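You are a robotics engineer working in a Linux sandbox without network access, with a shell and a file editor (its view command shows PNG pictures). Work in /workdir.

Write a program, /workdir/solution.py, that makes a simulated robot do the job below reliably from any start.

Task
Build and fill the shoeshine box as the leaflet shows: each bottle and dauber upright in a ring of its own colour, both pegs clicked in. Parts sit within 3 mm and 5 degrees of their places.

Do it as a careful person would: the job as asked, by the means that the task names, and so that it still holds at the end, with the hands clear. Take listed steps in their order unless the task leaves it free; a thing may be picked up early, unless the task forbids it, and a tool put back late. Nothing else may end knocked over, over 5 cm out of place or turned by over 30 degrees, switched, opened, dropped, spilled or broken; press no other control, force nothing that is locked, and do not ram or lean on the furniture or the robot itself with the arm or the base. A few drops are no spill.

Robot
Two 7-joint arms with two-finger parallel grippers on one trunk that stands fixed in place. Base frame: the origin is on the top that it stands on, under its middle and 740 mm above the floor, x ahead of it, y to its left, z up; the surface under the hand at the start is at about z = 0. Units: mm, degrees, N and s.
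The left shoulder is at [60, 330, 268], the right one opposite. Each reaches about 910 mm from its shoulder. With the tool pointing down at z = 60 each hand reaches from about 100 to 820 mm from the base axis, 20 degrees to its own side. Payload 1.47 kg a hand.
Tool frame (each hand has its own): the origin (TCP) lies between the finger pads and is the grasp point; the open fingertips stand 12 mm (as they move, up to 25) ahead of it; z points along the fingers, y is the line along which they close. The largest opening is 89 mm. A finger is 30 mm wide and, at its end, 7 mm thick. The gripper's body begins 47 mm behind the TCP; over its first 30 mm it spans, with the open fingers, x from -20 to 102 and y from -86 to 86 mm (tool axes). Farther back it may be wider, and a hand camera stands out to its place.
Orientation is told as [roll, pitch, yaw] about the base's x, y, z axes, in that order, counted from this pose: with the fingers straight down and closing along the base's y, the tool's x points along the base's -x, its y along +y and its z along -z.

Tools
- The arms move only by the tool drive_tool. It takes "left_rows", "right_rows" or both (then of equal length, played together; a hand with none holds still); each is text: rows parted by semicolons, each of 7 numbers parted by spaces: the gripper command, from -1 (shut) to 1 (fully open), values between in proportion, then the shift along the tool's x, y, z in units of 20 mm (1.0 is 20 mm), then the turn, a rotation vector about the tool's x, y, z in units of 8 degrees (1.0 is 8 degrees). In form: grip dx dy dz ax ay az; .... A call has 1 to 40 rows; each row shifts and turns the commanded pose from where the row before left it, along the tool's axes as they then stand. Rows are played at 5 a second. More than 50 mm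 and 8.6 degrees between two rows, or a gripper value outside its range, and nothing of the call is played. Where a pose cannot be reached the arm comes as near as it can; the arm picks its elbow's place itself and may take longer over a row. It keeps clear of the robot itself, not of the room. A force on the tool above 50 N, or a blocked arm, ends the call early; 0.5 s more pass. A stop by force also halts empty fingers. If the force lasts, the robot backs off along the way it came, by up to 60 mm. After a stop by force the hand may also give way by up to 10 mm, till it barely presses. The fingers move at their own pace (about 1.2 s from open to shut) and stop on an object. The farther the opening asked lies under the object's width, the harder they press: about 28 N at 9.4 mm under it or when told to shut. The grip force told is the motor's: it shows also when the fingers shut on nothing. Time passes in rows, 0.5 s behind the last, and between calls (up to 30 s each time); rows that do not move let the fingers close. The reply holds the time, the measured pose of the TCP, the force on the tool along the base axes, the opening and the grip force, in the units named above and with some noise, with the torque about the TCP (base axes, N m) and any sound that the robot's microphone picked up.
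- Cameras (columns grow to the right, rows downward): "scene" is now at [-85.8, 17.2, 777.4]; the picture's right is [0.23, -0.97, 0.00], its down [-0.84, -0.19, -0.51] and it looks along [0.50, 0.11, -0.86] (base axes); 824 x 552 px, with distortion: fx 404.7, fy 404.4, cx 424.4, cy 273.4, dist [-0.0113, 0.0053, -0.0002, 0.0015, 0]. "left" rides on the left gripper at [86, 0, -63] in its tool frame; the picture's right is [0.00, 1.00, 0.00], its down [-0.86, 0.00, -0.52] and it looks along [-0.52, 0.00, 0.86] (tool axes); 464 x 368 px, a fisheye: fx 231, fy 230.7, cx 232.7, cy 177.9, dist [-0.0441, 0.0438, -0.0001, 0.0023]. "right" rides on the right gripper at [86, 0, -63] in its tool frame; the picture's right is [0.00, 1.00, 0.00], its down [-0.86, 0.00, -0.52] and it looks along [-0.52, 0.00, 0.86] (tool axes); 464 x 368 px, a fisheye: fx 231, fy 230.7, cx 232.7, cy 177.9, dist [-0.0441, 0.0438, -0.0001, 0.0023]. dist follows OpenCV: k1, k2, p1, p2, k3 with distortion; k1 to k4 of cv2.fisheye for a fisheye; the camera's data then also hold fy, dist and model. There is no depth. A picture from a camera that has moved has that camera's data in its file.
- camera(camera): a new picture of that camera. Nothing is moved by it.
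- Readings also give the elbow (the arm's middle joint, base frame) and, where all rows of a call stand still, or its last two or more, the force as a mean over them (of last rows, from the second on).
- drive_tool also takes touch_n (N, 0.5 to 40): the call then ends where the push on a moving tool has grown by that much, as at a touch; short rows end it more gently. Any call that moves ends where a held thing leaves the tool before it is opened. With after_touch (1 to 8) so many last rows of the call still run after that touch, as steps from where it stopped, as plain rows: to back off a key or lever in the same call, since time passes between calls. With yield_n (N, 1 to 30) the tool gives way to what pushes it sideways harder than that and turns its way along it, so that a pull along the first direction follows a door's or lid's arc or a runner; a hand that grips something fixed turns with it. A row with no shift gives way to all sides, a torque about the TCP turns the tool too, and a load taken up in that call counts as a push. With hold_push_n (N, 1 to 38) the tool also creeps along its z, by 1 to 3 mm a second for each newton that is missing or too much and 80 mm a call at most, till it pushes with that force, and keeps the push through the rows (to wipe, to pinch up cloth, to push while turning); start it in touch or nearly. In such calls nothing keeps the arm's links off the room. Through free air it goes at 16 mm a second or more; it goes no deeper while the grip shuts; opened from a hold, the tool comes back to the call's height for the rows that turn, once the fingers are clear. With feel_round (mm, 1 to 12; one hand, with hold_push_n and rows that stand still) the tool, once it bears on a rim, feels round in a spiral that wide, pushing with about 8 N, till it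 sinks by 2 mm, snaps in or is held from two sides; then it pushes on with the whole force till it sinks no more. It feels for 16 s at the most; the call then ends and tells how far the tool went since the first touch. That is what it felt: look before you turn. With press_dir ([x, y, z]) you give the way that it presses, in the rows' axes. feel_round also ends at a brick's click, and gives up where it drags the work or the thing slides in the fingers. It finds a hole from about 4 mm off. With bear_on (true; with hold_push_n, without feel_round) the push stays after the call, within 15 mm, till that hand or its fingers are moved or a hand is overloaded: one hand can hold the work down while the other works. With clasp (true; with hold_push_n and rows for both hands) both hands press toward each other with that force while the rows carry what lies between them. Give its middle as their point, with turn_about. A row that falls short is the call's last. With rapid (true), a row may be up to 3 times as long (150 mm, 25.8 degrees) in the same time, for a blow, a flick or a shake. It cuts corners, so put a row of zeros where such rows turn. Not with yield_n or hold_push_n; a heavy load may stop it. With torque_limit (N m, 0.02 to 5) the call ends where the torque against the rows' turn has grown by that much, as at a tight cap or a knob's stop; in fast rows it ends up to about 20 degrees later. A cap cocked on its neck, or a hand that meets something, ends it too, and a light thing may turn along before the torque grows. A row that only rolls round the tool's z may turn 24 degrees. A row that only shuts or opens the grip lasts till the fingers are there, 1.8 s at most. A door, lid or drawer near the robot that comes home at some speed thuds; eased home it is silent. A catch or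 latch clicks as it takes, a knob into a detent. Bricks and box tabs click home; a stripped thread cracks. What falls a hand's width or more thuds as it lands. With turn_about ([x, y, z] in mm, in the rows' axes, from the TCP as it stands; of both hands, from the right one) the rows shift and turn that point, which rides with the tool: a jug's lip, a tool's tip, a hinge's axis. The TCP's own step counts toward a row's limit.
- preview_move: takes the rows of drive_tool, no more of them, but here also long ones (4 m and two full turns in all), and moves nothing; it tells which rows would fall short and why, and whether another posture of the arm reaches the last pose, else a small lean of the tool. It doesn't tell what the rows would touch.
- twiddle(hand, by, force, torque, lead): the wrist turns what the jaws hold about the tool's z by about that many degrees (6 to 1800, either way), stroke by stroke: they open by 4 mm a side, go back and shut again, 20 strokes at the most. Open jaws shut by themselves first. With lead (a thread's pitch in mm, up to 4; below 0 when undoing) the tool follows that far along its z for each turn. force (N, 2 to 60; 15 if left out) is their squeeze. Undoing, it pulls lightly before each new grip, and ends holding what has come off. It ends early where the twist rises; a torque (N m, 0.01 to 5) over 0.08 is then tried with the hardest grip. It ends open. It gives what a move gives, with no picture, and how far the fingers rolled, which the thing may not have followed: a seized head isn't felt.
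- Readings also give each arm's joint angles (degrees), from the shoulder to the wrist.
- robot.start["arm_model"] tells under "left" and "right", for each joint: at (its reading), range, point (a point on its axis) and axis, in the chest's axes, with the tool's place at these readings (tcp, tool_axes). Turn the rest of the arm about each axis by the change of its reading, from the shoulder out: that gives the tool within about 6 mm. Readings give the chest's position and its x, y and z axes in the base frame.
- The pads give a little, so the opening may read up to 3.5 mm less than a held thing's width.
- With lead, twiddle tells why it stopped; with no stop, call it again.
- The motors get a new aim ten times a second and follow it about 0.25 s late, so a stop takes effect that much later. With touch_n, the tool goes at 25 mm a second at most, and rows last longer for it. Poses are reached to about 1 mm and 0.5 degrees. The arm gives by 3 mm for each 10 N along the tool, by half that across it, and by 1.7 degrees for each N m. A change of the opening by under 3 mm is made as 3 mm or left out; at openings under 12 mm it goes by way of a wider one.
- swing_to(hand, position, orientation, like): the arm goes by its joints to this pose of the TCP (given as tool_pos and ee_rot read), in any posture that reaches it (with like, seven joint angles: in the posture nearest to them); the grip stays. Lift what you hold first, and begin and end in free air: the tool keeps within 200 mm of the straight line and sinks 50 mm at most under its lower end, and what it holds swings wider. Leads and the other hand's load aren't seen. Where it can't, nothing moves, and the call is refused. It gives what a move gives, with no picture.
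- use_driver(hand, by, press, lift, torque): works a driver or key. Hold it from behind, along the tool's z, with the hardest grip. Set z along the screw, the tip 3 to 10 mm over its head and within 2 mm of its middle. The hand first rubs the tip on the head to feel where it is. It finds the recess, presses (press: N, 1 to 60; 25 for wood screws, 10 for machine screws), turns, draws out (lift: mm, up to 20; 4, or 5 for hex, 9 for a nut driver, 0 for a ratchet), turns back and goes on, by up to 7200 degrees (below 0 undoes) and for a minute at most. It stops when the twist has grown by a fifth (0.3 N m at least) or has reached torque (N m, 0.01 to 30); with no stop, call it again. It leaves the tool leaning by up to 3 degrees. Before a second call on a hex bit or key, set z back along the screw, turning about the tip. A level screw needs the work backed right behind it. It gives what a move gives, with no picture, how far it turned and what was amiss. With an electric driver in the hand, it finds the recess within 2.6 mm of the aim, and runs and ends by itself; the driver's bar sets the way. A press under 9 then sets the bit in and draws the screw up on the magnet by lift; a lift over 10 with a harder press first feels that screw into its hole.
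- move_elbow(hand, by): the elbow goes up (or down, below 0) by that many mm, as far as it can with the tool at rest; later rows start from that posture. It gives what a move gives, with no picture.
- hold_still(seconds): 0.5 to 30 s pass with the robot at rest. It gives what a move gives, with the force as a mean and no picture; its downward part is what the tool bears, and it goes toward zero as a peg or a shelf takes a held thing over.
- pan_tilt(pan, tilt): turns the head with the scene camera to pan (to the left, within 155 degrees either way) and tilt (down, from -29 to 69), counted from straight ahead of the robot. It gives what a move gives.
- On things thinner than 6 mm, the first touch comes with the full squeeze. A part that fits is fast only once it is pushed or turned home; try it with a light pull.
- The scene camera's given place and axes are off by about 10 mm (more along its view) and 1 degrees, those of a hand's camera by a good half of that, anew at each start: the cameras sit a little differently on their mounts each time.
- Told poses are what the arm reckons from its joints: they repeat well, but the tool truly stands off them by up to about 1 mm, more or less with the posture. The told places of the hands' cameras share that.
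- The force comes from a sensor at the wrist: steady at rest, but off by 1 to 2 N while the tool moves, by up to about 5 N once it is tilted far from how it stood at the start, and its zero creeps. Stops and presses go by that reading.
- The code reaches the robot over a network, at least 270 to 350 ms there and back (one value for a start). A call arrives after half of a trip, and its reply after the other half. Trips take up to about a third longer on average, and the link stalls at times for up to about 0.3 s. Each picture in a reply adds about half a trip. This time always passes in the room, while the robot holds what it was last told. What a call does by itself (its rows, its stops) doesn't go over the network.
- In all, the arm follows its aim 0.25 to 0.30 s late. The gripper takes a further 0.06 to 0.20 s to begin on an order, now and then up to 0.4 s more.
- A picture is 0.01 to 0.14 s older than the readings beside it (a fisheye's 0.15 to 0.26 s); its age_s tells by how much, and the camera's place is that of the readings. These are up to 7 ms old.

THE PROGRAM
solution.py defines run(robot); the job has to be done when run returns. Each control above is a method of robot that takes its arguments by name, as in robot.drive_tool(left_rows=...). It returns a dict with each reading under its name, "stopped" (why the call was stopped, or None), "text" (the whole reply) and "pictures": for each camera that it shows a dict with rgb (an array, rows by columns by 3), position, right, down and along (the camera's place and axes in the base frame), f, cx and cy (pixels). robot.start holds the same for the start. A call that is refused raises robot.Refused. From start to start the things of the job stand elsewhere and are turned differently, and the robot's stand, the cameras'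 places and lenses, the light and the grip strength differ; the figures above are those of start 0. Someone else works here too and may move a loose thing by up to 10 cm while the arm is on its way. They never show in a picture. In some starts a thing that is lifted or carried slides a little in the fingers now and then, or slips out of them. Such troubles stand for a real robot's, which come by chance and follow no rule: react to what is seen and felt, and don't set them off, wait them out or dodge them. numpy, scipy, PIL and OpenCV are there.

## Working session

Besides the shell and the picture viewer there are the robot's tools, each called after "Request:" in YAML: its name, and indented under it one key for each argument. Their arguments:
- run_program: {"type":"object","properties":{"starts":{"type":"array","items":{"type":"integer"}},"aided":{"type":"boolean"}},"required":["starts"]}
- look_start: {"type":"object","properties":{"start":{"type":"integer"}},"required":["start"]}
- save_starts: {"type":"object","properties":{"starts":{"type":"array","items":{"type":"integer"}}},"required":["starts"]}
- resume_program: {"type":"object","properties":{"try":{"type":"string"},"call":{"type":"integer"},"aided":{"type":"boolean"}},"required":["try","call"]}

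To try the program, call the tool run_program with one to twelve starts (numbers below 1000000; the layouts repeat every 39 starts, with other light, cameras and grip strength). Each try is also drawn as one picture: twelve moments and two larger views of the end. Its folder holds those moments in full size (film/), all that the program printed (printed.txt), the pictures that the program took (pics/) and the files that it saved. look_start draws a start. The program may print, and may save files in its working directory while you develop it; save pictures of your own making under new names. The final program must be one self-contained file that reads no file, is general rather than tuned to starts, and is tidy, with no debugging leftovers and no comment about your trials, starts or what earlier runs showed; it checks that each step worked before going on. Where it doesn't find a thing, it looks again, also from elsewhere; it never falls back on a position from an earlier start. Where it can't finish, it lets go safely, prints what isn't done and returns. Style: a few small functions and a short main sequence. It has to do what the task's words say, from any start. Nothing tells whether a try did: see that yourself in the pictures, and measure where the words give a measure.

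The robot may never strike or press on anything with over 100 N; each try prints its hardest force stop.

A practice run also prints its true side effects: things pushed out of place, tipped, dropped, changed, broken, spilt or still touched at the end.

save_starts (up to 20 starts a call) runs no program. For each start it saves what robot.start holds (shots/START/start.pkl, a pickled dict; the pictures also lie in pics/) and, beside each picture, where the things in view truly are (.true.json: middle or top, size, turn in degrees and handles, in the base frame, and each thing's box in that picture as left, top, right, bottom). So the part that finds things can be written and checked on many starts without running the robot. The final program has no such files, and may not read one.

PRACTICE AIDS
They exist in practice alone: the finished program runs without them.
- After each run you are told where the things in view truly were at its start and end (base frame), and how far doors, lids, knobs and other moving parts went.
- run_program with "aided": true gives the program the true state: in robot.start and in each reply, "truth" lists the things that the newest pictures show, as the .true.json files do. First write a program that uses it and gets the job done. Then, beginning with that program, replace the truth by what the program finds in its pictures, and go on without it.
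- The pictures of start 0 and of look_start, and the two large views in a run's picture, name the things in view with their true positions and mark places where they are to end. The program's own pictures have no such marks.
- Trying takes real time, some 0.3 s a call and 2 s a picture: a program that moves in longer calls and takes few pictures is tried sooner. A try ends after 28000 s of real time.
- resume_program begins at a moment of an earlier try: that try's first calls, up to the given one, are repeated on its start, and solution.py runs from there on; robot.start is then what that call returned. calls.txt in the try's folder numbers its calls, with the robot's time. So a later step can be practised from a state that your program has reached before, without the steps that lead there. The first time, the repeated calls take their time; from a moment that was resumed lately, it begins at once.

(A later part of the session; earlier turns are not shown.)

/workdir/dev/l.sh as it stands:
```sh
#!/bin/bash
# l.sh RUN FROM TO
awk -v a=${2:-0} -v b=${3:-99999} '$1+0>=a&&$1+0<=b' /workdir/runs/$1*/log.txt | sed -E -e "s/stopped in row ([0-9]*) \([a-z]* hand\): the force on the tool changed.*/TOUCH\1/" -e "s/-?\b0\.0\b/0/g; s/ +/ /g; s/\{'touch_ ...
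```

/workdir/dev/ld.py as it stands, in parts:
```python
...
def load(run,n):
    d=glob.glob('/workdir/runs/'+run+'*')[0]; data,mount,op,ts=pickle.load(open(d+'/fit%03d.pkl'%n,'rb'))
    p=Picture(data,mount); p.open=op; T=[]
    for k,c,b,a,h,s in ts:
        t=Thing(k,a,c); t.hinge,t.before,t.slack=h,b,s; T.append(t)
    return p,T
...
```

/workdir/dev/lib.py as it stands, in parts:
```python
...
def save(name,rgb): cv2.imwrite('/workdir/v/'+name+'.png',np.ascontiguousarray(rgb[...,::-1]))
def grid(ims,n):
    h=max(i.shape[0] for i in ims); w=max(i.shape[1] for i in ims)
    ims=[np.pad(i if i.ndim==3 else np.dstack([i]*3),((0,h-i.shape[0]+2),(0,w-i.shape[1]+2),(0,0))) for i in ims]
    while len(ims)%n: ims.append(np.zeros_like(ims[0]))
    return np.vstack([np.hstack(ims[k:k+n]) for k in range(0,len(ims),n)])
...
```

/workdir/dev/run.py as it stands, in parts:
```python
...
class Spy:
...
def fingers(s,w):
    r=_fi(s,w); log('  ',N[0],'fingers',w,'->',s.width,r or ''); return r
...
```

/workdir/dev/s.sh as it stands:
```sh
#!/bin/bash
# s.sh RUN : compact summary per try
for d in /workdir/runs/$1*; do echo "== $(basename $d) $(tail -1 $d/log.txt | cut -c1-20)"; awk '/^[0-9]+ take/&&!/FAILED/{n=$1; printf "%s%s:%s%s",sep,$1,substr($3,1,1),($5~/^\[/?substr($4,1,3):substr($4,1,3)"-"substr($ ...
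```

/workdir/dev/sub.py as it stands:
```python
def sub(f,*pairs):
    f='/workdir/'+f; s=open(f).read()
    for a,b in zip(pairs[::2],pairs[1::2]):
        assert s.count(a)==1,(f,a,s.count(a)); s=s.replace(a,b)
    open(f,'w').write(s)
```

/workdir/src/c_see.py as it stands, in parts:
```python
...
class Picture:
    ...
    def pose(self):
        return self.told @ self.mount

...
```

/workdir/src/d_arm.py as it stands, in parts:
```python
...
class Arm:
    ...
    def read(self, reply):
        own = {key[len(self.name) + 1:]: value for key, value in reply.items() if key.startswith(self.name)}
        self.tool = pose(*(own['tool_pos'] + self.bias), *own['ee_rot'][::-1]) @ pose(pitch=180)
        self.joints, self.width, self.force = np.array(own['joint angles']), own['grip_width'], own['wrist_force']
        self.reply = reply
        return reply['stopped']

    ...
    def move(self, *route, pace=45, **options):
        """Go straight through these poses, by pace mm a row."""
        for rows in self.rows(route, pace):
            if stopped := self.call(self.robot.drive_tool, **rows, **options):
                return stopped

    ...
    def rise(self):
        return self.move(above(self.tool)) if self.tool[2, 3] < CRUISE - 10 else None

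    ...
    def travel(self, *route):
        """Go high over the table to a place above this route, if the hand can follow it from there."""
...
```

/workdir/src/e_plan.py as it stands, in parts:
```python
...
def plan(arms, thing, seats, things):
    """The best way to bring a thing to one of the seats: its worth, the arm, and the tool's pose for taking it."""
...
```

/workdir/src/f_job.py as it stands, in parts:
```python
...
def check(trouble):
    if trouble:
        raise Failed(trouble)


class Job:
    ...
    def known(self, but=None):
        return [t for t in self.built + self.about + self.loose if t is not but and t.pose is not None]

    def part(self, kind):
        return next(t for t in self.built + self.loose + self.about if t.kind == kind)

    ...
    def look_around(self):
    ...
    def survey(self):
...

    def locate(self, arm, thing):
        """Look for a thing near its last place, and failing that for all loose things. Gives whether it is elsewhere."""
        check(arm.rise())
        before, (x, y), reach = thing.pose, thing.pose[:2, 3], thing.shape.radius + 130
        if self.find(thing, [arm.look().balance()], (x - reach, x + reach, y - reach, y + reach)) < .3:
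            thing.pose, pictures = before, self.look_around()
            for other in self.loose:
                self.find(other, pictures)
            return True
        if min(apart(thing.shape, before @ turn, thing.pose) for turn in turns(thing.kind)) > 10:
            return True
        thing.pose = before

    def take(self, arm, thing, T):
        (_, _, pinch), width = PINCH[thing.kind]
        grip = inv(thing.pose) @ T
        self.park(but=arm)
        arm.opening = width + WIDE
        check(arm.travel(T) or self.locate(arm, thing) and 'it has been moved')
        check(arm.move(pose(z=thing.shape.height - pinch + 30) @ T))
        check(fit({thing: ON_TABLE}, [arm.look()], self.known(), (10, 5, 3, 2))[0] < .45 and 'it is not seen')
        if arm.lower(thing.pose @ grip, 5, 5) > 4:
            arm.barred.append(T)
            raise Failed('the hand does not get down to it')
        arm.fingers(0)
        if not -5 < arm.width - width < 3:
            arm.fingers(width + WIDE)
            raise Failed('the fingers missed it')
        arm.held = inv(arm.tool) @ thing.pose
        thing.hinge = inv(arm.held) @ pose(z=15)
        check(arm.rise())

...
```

```bash
cd /workdir; for s in 1 12; do tail -1 runs/025_start$s/log.txt | cut -c1-30; grep -E "NEWPLACE|left the" runs/025_start$s/log.txt | cut -c1-190; done; W=120 dev/l.sh 025_start1/ 35 47;  W=120 dev/l.sh 025_start1/ 800 816; grep -E "spot black" -A1 runs/025_start12/log.txt | head -4; grep -B8 -m1 "left the" runs/025_start12/log.txt | cut -c1-120; ls runs/025_start1/pics | tail -3
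```

```text
END 816 real 1389 {'swing_to':
816 NEWPLACE cream dauber [385.0, 177.0, 12.0] [-6.0, 30.0] -68.0 tools [301.1 202.4 289.4] [288.6 -709.6 359.6]
   816 l {'hand': 'left', 'position': [329.55688091356006, 8.748981510002295, 305.0122747023249], 'orientation': [-0.3000458887356856, 0.2000604119834903, 1.311806526551014], 'like': [49.802
816 put FAILED stopped (left hand): the held thing left the tool; the commanded pose is now the measured one
END 988 real 1544 {'swing_to':
902 NEWPLACE lock peg [416.0, -367.0, 7.0] [-8.0, 23.0] 27.0 tools [288.5 711.2 360.2] [427.9 -381.0 55.7]
   902 r {} z210.2 F [0.2 -0.3 0.1] M [0.04, 0.03, -0.02] w 0.0  stopped in row 5 (right hand): the held thing left the tool; the commanded pose is now the measured one
902 take FAILED stopped in row 5 (right hand): the held thing left the tool; the commanded pose is now the measured one
   446 spot black bottle 0.23 [221.2 350.9 0.0]
   446 fit1 black bottle [-4.5 -0.8 0.0 0.0 -0.0 0.0] q0.98 err[-0.3 0.0 0.0]
--
   477 spot black bottle 0.36 [220.0 347.5 0.0]
892 take right peg [428.9 -380.7 55.5] yaw-15 lean-0
   897 spot peg 0.62 [427.5 -379.6 0.0]
   897 fit1 peg [-0.0 -0.0 0.0 0.0 0.0 0.0] q0.00 err[0.5 1.4 0.0]
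   899 fit1 peg [-1.2 0.3 0.1 0.0 0.0 -0.0] q0.98 err[0.7 0.6 0.1]
   900 r {'touch_n': 5} z55.7 F [-0.1 0.2 0.4] M [-0.05, -0.02, -0.02] w 33.3  
   900 lower 0.1
   901 fingers 0 -> 17.6 
902 NEWPLACE lock peg [416.0, -367.0, 7.0] [-8.0, 23.0] 27.0 tools [288.5 711.2 360.2] [427.9 -381.0 55.7]
   902 r {} z210.2 F [0.2 -0.3 0.1] M [0.04, 0.03, -0.02] w 0.0  stopped in row 5 (right hand): the held thing left the 
871_left.png
873_left.json
873_left.pngawk: fatal: cannot open file `/workdir/runs/025_start1/*/log.txt' for reading: No such file or directory
awk: fatal: cannot open file `/workdir/runs/025_start1/*/log.txt' for reading: No such file or directory
```

```bash
cd /workdir
python3 - <<'E'
exec(open('dev/sub.py').read())
s=open('src/f_job.py').read()
a=s.index("    def locate(self"); b=s.index("    def take(self")
s=s[:a]+s[b:]
open('src/f_job.py','w').write(s)
sub('src/f_job.py','''        check(arm.travel(T) or self.locate(arm, thing) and 'it has been moved')
        check(arm.move(pose(z=thing.shape.height - pinch + 30) @ T))
''','''        check(arm.travel(T) or arm.move(pose(z=thing.shape.height - pinch + 30) @ T))
''',"self.known(), (10, 5, 3, 2))[0] < .45","self.known(), (16, 6, 3, 2))[0] < .45")
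E
cat > solution.py <<'E'
exec(open('/workdir/dev/run.py').read())
def run(robot):
    job=Job(Spy(robot)); job.survey(); rng=np.random.default_rng(int(abs(job.part('frame').pose[0,3])))
    for kind in 'bottle','dauber','peg','bottle','dauber','rest','plate','bar','board':
        c=[t for t in job.loose if t.kind==kind]
        (w,arm,T),t=max(((plan(job.arms,t,[t.pose],job.known()),t) for t in c),key=lambda o:o[0][0]+rng.random()*3)
        try:
            job.take(arm,t,T); arm.move(pose(z=-rng.uniform(0,100))@arm.tool); arm.fingers(PINCH[kind][1]+20); arm.rise()
        except Failed as e: print(e)
        job.loose.remove(t)
    D=[]; _l=Arm.look
    def look(s): p=_l(s); D.append((s.name,p.data,s.mount,TRUTH['t'])); return p
    Arm.look=look; job.look_around()
    pickle.dump(D,open('fallen.pkl','wb'))
E
```

```text
(no output)
```

Request:
run_program:
  starts: [3,19]
  aided: true

```text
start 3: the program ran to its end; ended at 342 s after 196 calls; force stops 0; side effects: shine plate was dropped, not set down; shine bar was dropped, not set down; shine cream blue was dropped, not set down; shine rest was dropped, not set down; shine cream black was dropped, not set down; shine side was dropped, not set down; picture: runs/026_start3/film.png
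truly, at the start (base frame, mm): shoeshine frame middle [285.0, -131.0, 75.0], turned -172.0 degrees; side board middle [240.0, -440.0, 31.0], turned -90.0 degrees; side board middle [290.0, -440.0, 31.0], turned -90.0 degrees; cream bottle middle [308.0, 84.0, 44.0], turned -73.0 degrees; cream dauber middle [503.0, -65.0, 43.0], turned 151.0 degrees; cream bottle middle [410.0, -307.0, 44.0], turned 15.0 degrees; cream dauber middle [412.0, 112.0, 43.0], turned 80.0 degrees; cream bottle middle [333.0, 303.0, 44.0], turned -13.0 degrees; cream dauber middle [330.0, 20.0, 43.0], turned 142.0 degrees; cream bottle middle [101.0, 121.0, 44.0], turned 26.0 degrees; cream dauber middle [66.0, -48.0, 43.0], turned -10.0 degrees; hole plate middle [469.0, 315.0, 16.0], turned 103.0 degrees; top bar middle [462.0, -701.0, 19.0], turned -8.0 degrees; footrest middle [543.0, -455.0, 14.0], turned 163.0 degrees; lock peg middle [258.0, -260.0, 21.0], turned -60.0 degrees; lock peg middle [600.0, -599.0, 21.0], turned -177.0 degrees
truly, at the end (base frame, mm): shoeshine frame middle [285.0, -131.0, 75.0], turned -172.0 degrees; side board middle [240.0, -440.0, 31.0], turned -90.0 degrees; side board middle [291.0, -439.0, 31.0], turned -90.0 degrees; cream bottle middle [353.0, 136.0, 18.0], turned -41.0 degrees; cream dauber middle [503.0, -65.0, 43.0], turned 151.0 degrees; cream bottle middle [410.0, -307.0, 44.0], turned 15.0 degrees; cream dauber middle [382.0, 54.0, 12.0], turned 153.0 degrees; cream bottle middle [333.0, 303.0, 44.0], turned -13.0 degrees; cream dauber middle [290.0, -41.0, 19.0], turned 150.0 degrees; cream bottle middle [101.0, 121.0, 44.0], turned 20.0 degrees; cream dauber middle [66.0, -48.0, 43.0], turned -10.0 degrees; hole plate middle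 [469.0, 313.0, 16.0], turned 105.0 degrees; top bar middle [461.0, -703.0, 19.0], turned -7.0 degrees; footrest middle [544.0, -454.0, 14.0], turned 171.0 degrees; lock peg middle [258.0, -260.0, 21.0], turned -60.0 degrees; lock peg middle [599.0, -601.0, 21.0], turned -160.0 degrees

start 19: the program ran to its end; ended at 339 s after 198 calls; force stops 0; side effects: shine side was dropped, not set down; shine rest was dropped, not set down; shine cream blue was dropped, not set down; shine bar was dropped, not set down; shine plate was dropped, not set down; picture: runs/026_start19/film.png
truly, at the start (base frame, mm): shoeshine frame middle [353.0, -261.0, 75.0], turned -13.0 degrees; side board middle [240.0, -540.0, 31.0], turned -90.0 degrees; side board middle [290.0, -540.0, 31.0], turned -90.0 degrees; cream bottle middle [200.0, 294.0, 44.0], turned 32.0 degrees; cream dauber middle [234.0, -59.0, 43.0], turned -159.0 degrees; cream bottle middle [206.0, 214.0, 44.0], turned -151.0 degrees; cream dauber middle [61.0, -63.0, 43.0], turned -163.0 degrees; cream bottle middle [166.0, 106.0, 44.0], turned -174.0 degrees; cream dauber middle [106.0, -135.0, 43.0], turned 48.0 degrees; cream bottle middle [321.0, 174.0, 44.0], turned 68.0 degrees; cream dauber middle [436.0, 254.0, 43.0], turned -62.0 degrees; hole plate middle [410.0, 28.0, 16.0], turned -26.0 degrees; top bar middle [354.0, -601.0, 19.0], turned -91.0 degrees; footrest middle [449.0, -528.0, 14.0], turned -86.0 degrees; lock peg middle [572.0, -633.0, 21.0], turned -127.0 degrees; lock peg middle [624.0, -519.0, 21.0], turned -27.0 degrees
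truly, at the end (base frame, mm): shoeshine frame middle [353.0, -261.0, 75.0], turned -13.0 degrees; side board middle [240.0, -539.0, 31.0], turned -90.0 degrees; side board middle [290.0, -540.0, 31.0], turned -90.0 degrees; cream bottle middle [200.0, 294.0, 44.0], turned 32.0 degrees; cream dauber middle [234.0, -59.0, 43.0], turned -159.0 degrees; cream bottle middle [206.0, 214.0, 44.0], turned -151.0 degrees; cream dauber middle [-1.0, -79.0, 12.0], turned -73.0 degrees; cream bottle middle [167.0, 106.0, 44.0], turned -179.0 degrees; cream dauber middle [20.0, -113.0, 12.0], turned 75.0 degrees; cream bottle middle [285.0, 123.0, 18.0], turned 154.0 degrees; cream dauber middle [436.0, 254.0, 43.0], turned -62.0 degrees; hole plate middle [410.0, 25.0, 16.0], turned -26.0 degrees; top bar middle [355.0, -602.0, 19.0], turned -91.0 degrees; footrest middle [445.0, -530.0, 14.0], turned -79.0 degrees; lock peg middle [572.0, -633.0, 21.0], turned -127.0 degrees; lock peg middle [623.0, -518.0, 21.0], turned -17.0 degrees
```

```bash
cd /workdir && python3 - <<'E'
exec(open('/workdir/dev/lib.py').read())
ims=[]
for s,ks in ((3,(2,3,9)),(19,(3,9,2))):
    D=pickle.load(open(f'runs/026_start{s}/fallen.pkl','rb'))
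    ims+=[D[k][1]['rgb'][::-1,::-1] for k in ks]
    print([(t['name'],t['centre'],t['foot_top_z'],t['yaw'],t['size'],[k for k in t if k not in('name','centre','foot_top_z','yaw','size')]) for t in D[3][3] if t['name'].startswith('cream') and t['centre'][2]<30])
save('a',grid(ims,3))
E
```

```text
[('cream bottle', [353.0, 136.0, 18.0], [-7.0, 42.0], -41.0, [36.0, 36.0, 87.0], ['tilt']), ('cream dauber', [382.0, 54.0, 12.0], [-4.0, 28.0], 153.0, [24.0, 24.0, 86.0], ['tilt']), ('cream dauber', [290.0, -41.0, 19.0], [-2.0, 40.0], 150.0, [24.0, 24.0, 86.0], ['tilt'])]
[('cream dauber', [-1.0, -79.0, 12.0], [-2.0, 26.0], -73.0, [24.0, 24.0, 86.0], ['tilt']), ('cream dauber', [20.0, -113.0, 12.0], [-4.0, 28.0], 75.0, [24.0, 24.0, 86.0], ['tilt']), ('cream bottle', [285.0, 123.0, 18.0], [-7.0, 43.0], 154.0, [36.0, 36.0, 87.0], ['tilt'])]
```

View /workdir/v/a.png

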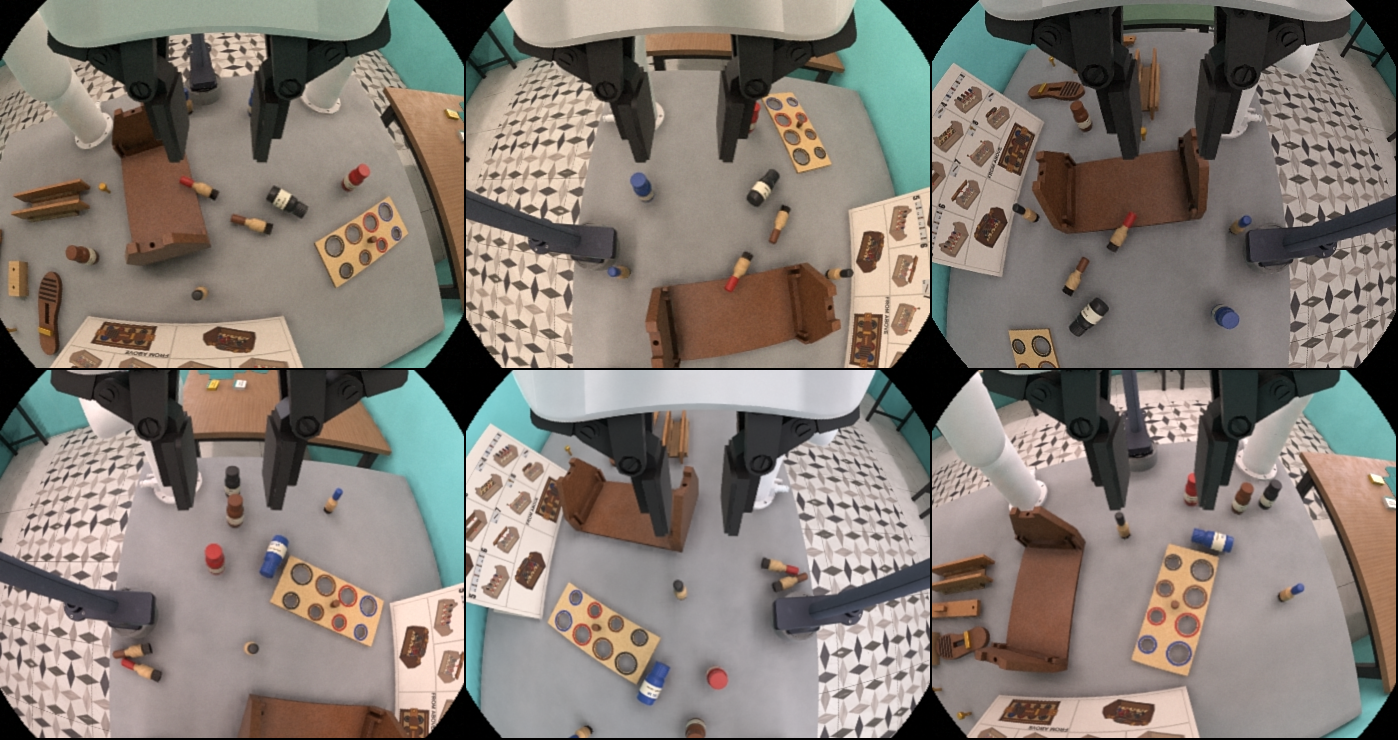

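```bash
cd /workdir && echo "exec(open('/workdir/dev/run.py').read())" > solution.py && wc -l src/*.py dev/*.py && cat src/a_geo.py src/b_shapes.py
```

```text
   49 src/a_geo.py
  150 src/b_shapes.py
  222 src/c_see.py
  156 src/d_arm.py
   55 src/e_plan.py
  246 src/f_job.py
   26 dev/base.py
    4 dev/d8.py
  161 dev/ef.py
    5 dev/g.py
   21 dev/lay.py
   12 dev/ld.py
   34 dev/lib.py
   10 dev/m1.py
   20 dev/m2.py
   21 dev/m3.py
   18 dev/m4.py
   19 dev/m5.py
   51 dev/models.py
   70 dev/mv.py
   13 dev/o1.py
   31 dev/o2.py
   31 dev/p1.py
    7 dev/r1.py
   85 dev/run.py
   14 dev/s1.py
   19 dev/s2.py
   17 dev/s3.py
   27 dev/s4.py
   18 dev/s5.py
   34 dev/s6.py
   18 dev/s7.py
    5 dev/sub.py
   34 dev/survey0.py
   23 dev/t.py
 1726 total
"""Build and fill the shoeshine box with two arms. Lengths are in mm, angles in degrees."""
from functools import cache
from itertools import product

import cv2
import numpy as np
from numpy.linalg import inv, norm
from scipy import ndimage
from scipy.spatial import ConvexHull, distance
from scipy.spatial.transform import Rotation


# ---------------------------------------------------------------- geometry

def pose(x=0, y=0, z=0, yaw=0, pitch=0, roll=0):
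    T = np.eye(4)
    T[:3, :3] = Rotation.from_euler('xyz', [roll, pitch, yaw], degrees=True).as_matrix()
    T[:3, 3] = x, y, z
    return T


def screw(step):
    """The pose that shifts by step[:3] and turns by the rotation vector step[3:]."""
    T = np.eye(4)
    T[:3, :3], T[:3, 3] = cv2.Rodrigues(np.radians(step[3:]))[0], step[:3]
    return T


def between(A, B):
    """The step, in A's axes, that leads from pose A to pose B."""
    T = inv(A) @ B
    return np.r_[T[:3, 3], Rotation.from_matrix(T[:3, :3]).as_rotvec(degrees=True)]


def placed(T, points):
    return np.asarray(points) @ T[:3, :3].T + T[:3, 3]


def yaw_of(T):
    return np.degrees(np.arctan2(T[1, 0], T[0, 0]))


def wrapped(angle):
    return (angle + 180) % 360 - 180


def downward(x, y, z, yaw=0, lean=0):
    """A tool pose with the fingers down, the camera towards yaw and the hand leaning that way."""
    return pose(x, y, z, yaw, lean, 180)


# ---------------------------------------------------------------- shapes

def prism(outline, axis, low, high):
    return np.array([np.insert(np.array(outline, float), axis, v, 1) for v in (low, high)])


def box(x0, x1, y0, y1, z0, z1):
    return prism([(x0, y0), (x1, y0), (x1, y1), (x0, y1)], 2, z0, z1)


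def mirrored(prisms, axis):
    return prisms + [p * np.where(np.arange(3) == axis, -1, 1) for p in prisms]


def circle(x, y, z, radius, count):
    a = np.arange(count) * 2 * np.pi / count
    return np.c_[x + radius * np.cos(a), y + radius * np.sin(a), z + 0 * a]


def along(a, b, step=3):
    """Points on the line from a to b, each with the line's direction."""
    a, b = np.array([a, b], float)
    count = max(1, int(norm(b - a) / step))
    return np.c_[a + np.outer((np.arange(count) + .5) / count, b - a), np.tile((b - a) / norm(b - a), (count, 1))]


class Shape:
    """Convex prisms, a turned profile of (radius, height) about an upright axis, and drawn marks."""

    def __init__(self, prisms=(), profile=(), axis=(0, 0), circles=(), lines=()):
        self.axis, self.circles = np.r_[axis, 0], circles
        self.bands = [(a, b) for a, b in zip(profile, profile[1:]) if b[1] > a[1]]
        self.solids = list(prisms) + [np.array([circle(*axis, z, r, 16) for r, z in band]) for band in self.bands]
        self.planes = np.array([np.resize(np.unique(ConvexHull(np.vstack(s)).equations.round(5), axis=0),
                                          (18 if profile else 8, 4)) for s in self.solids])
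        edges = [along(*ends) for p in prisms for i in range(p.shape[1])
                 for ends in (p[0, [i - 1, i]], p[1, [i - 1, i]], p[:, i])]
        marks = [along(*ends) for ends in lines]
        for x, y, z, r in list(circles) + [(*axis, z, r) for r, z in profile]:
            rim = circle(x, y, z, r, max(16, int(2 * r)))
            marks.append(np.c_[rim, np.cross([0, 0, 1], rim - [x, y, z]) / r])
        self.lines = np.vstack([e[self.creased(e)] for e in edges] + marks)
        self.radius, self.height = norm(self.lines[:, :2], axis=1).max(), self.lines[:, 2].max()

    def depth(self, points):
        """How far the points lie outside each face of each solid."""
        return np.tensordot(points, self.planes[..., :3], (-1, 2)) + self.planes[..., 3]

    def creased(self, edge):
        """Which points of an edge lie neither inside the shape nor on a flat face of it."""
        side = np.cross(edge[0, 3:], [.31, .53, .79])
        probes = circle(0, 0, 0, .2 / norm(side), 36) @ [side, np.cross(edge[0, 3:], side), side]
        count = (self.depth(edge[:, None, :3] + probes) < 0).all(3).any(2).sum(1)
        return (abs(count - 18) > 2) & (count < 35)

    def hides(self, points, eye):
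        a, b = self.depth(points) + .25, self.depth(eye) + .25
        t = a / (a - b + 1e-9)
        enter, leave = np.where(a > 0, np.where(b > 0, 2, t), 0), np.where(b > 0, t, 1)
        return (enter.max(2) < leave.min(2)).any(1)

    def edges(self, eye):
        """Points and directions of the edges and outlines that are seen from the eye."""
        found = [self.lines]
        x, y, z = eye - self.axis
        for (r0, z0), (r1, z1) in self.bands:
            spread = np.arccos(np.clip((r0 + (r1 - r0) * (z - z0) / (z1 - z0)) / np.hypot(x, y), -1, 1))
            for a in np.arctan2(y, x) + np.array([spread, -spread]):
                found.append(along(*[self.axis + [r * np.cos(a), r * np.sin(a), h] for r, h in ((r0, z0), (r1, z1))], 2))
        found = np.vstack(found)
        return found[~self.hides(found[:, :3], eye)]


def apart(shape, A, B):
    """The most that a point of the shape moves between two poses."""
    return norm(placed(A - B, shape.lines[:, :3]), axis=1).max()


def frame_shape():
    wall = prism([(-80, 0), (80, 0), (80, 65), (43, 136), (-43, 136), (-80, 65)], 0, 126, 142)
    horn = prism([(20.6, 136), (43, 136), (35.7, 150), (20.6, 150)], 0, 126, 142)
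    ribs = [box(116, 126, 72.8, 78.8, 12, 62), box(116, 126, 57.2, 63.2, 12, 62)]
    end = [wall, box(116, 126, -57.2, 57.2, 12, 37.5)] + mirrored([horn] + ribs, 1)
    return Shape(mirrored(end, 0) + [box(-126, 126, -80, 80, 0, 12)], circles=[(x, 0, 136, 4.3) for x in (-134, 134)])


def rest_shape():
    outline = [(-104.1, -1.7, .3), (-101.5, -11, 10.4), (-96, -18.1, 17.9), (-89, -22.9, 22.8), (-80, -26.1, 26.3),
               (-65, -26.3, 27.3), (-45, -24.1, 28), (-25, -21.6, 28.8), (-10, -22.1, 29.7), (5, -25.9, 31.9),
               (20, -30.2, 33.9), (35, -33.8, 34.3), (50, -35, 32.6), (65, -36, 29.8), (78, -35.2, 24.6),
               (90, -29.9, 15.9), (99, -22, 6.3), (104.1, -11, -3.7)]
    sole = [prism([(a[0], a[1]), (b[0], b[1]), (b[0], b[2]), (a[0], a[2])], 2, 0, 16.3)
            for a, b in zip(outline, outline[1:])]
    slot = box(-25.55, 25.55, -7.7, 7.7, 0, 16.3)[1]
    return Shape(sole + [box(-47.8, -36.3, -20.2, 20.2, 16.3, 27.3)], lines=[slot[[i - 1, i]] for i in range(4)])


RING_X = (-87, -29, 29, 87)
RING_Y = {'bottle': 27, 'dauber': -35}
SHAPES = {
    'frame': frame_shape(),
    'board': Shape([box(-125.5, 125.5, -4, 4, 0, 50)]),
    'plate': Shape([box(-125, 125, -55.25, 55.25, 0, 8)], [(6, 8), (6, 15), (7.8, 15), (7.8, 32)], (0, -7),
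                   [(x, RING_Y[kind], 8, r) for x in RING_X for kind, r in (('bottle', 24.85), ('dauber', 18.7))]),
    'bottle': Shape(profile=[(17.8, 1), (17.8, 16.8), (17.8, 41.6), (17.8, 56), (14.85, 63.3), (14.85, 87)]),
    'dauber': Shape(profile=[(9.6, 0), (9.6, 15.7), (11.8, 15.7), (11.8, 42), (7.2, 55), (8.6, 58), (8.6, 84), (6.1, 86)]),
    'bar': Shape([box(-148, 148, -20, 20, 9.5, 23.5), box(-24.7, 24.7, -6.8, 6.8, 23.5, 38)]
                 + mirrored([box(109, 125, -19, 19, 0, 9.5)], 0), circles=[(x, 0, 23.5, 4.3) for x in (-134, 134)]),
    'peg': Shape(profile=[(3.85, 0), (3.85, 28.5), (8.9, 28.5), (8.9, 39), (7, 41)]),
    'rest': rest_shape(),
    'rack': Shape([box(-92, 92, -20, 20, -6, 14)]),
    'block': Shape([box(-45, 45, -23, 23, 0, 32)], circles=[(x, 0, 32, 4.3) for x in (-23, 23)]),
    'leaflet': Shape([prism([(-75, 6), (75, 266), (77, 265), (-63, 5)], 1, -210, 210)]),
}


def balls(x0, x1, y0, y1, z0, z1, radius):
    """Balls (x, y, z, radius) that fill a box."""
    rows = [np.linspace(a + radius, b - radius, int(np.ceil((b - a - 2 * radius) / radius / 1.5)) + 1)
            for a, b in ((x0, x1), (y0, y1), (z0, z1))]
    return np.array(list(product(*rows, [radius])))


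def moved(T, spheres):
    return np.c_[placed(T, spheres[:, :3]), spheres[:, 3]]


def tip_ahead(opening):
    return np.interp(opening, [20, 40, 64, 89], [25, 24.5, 21, 12])


@cache
def hand_balls(opening):
    w, tip = opening / 2, tip_ahead(opening)
    finger = np.vstack([balls(-15, 15, w, w + 8, tip - 42, tip, 4), balls(-15, 15, w, w + 22, tip - 58, tip - 38, 8),
                        balls(-10, 10, w + 4, w + 41, -85, tip - 50, 10)])
    return np.vstack([finger, finger * [1, -1, 1, 1], balls(-22, 33, -50, 50, -85, -47, 12),
                      balls(-39, 39, -52, 52, -260, -70, 39), balls(-59, -31, -22, 22, -126, -78, 12),
                      balls(72, 104, -22, 22, -104, -61, 12), balls(40, 80, -15, 15, -130, -95, 15)])


def rod(a, b, radius):
    return np.array([[*p, radius] for p in np.linspace(a, b, int(norm(np.subtract(b, a)) / radius * 1.5) + 2)])


MAST = np.vstack([rod((0, 0, 0), (0, 0, 10), 50), balls(-110, 60, -28, 28, 40, 104, 14), rod((-10, 0, 90), (-70, 0, 750), 22)])

COLUMNS = np.vstack([rod((60, y, 0), (60, y, 300), 56) for y in (330, -330)])
```

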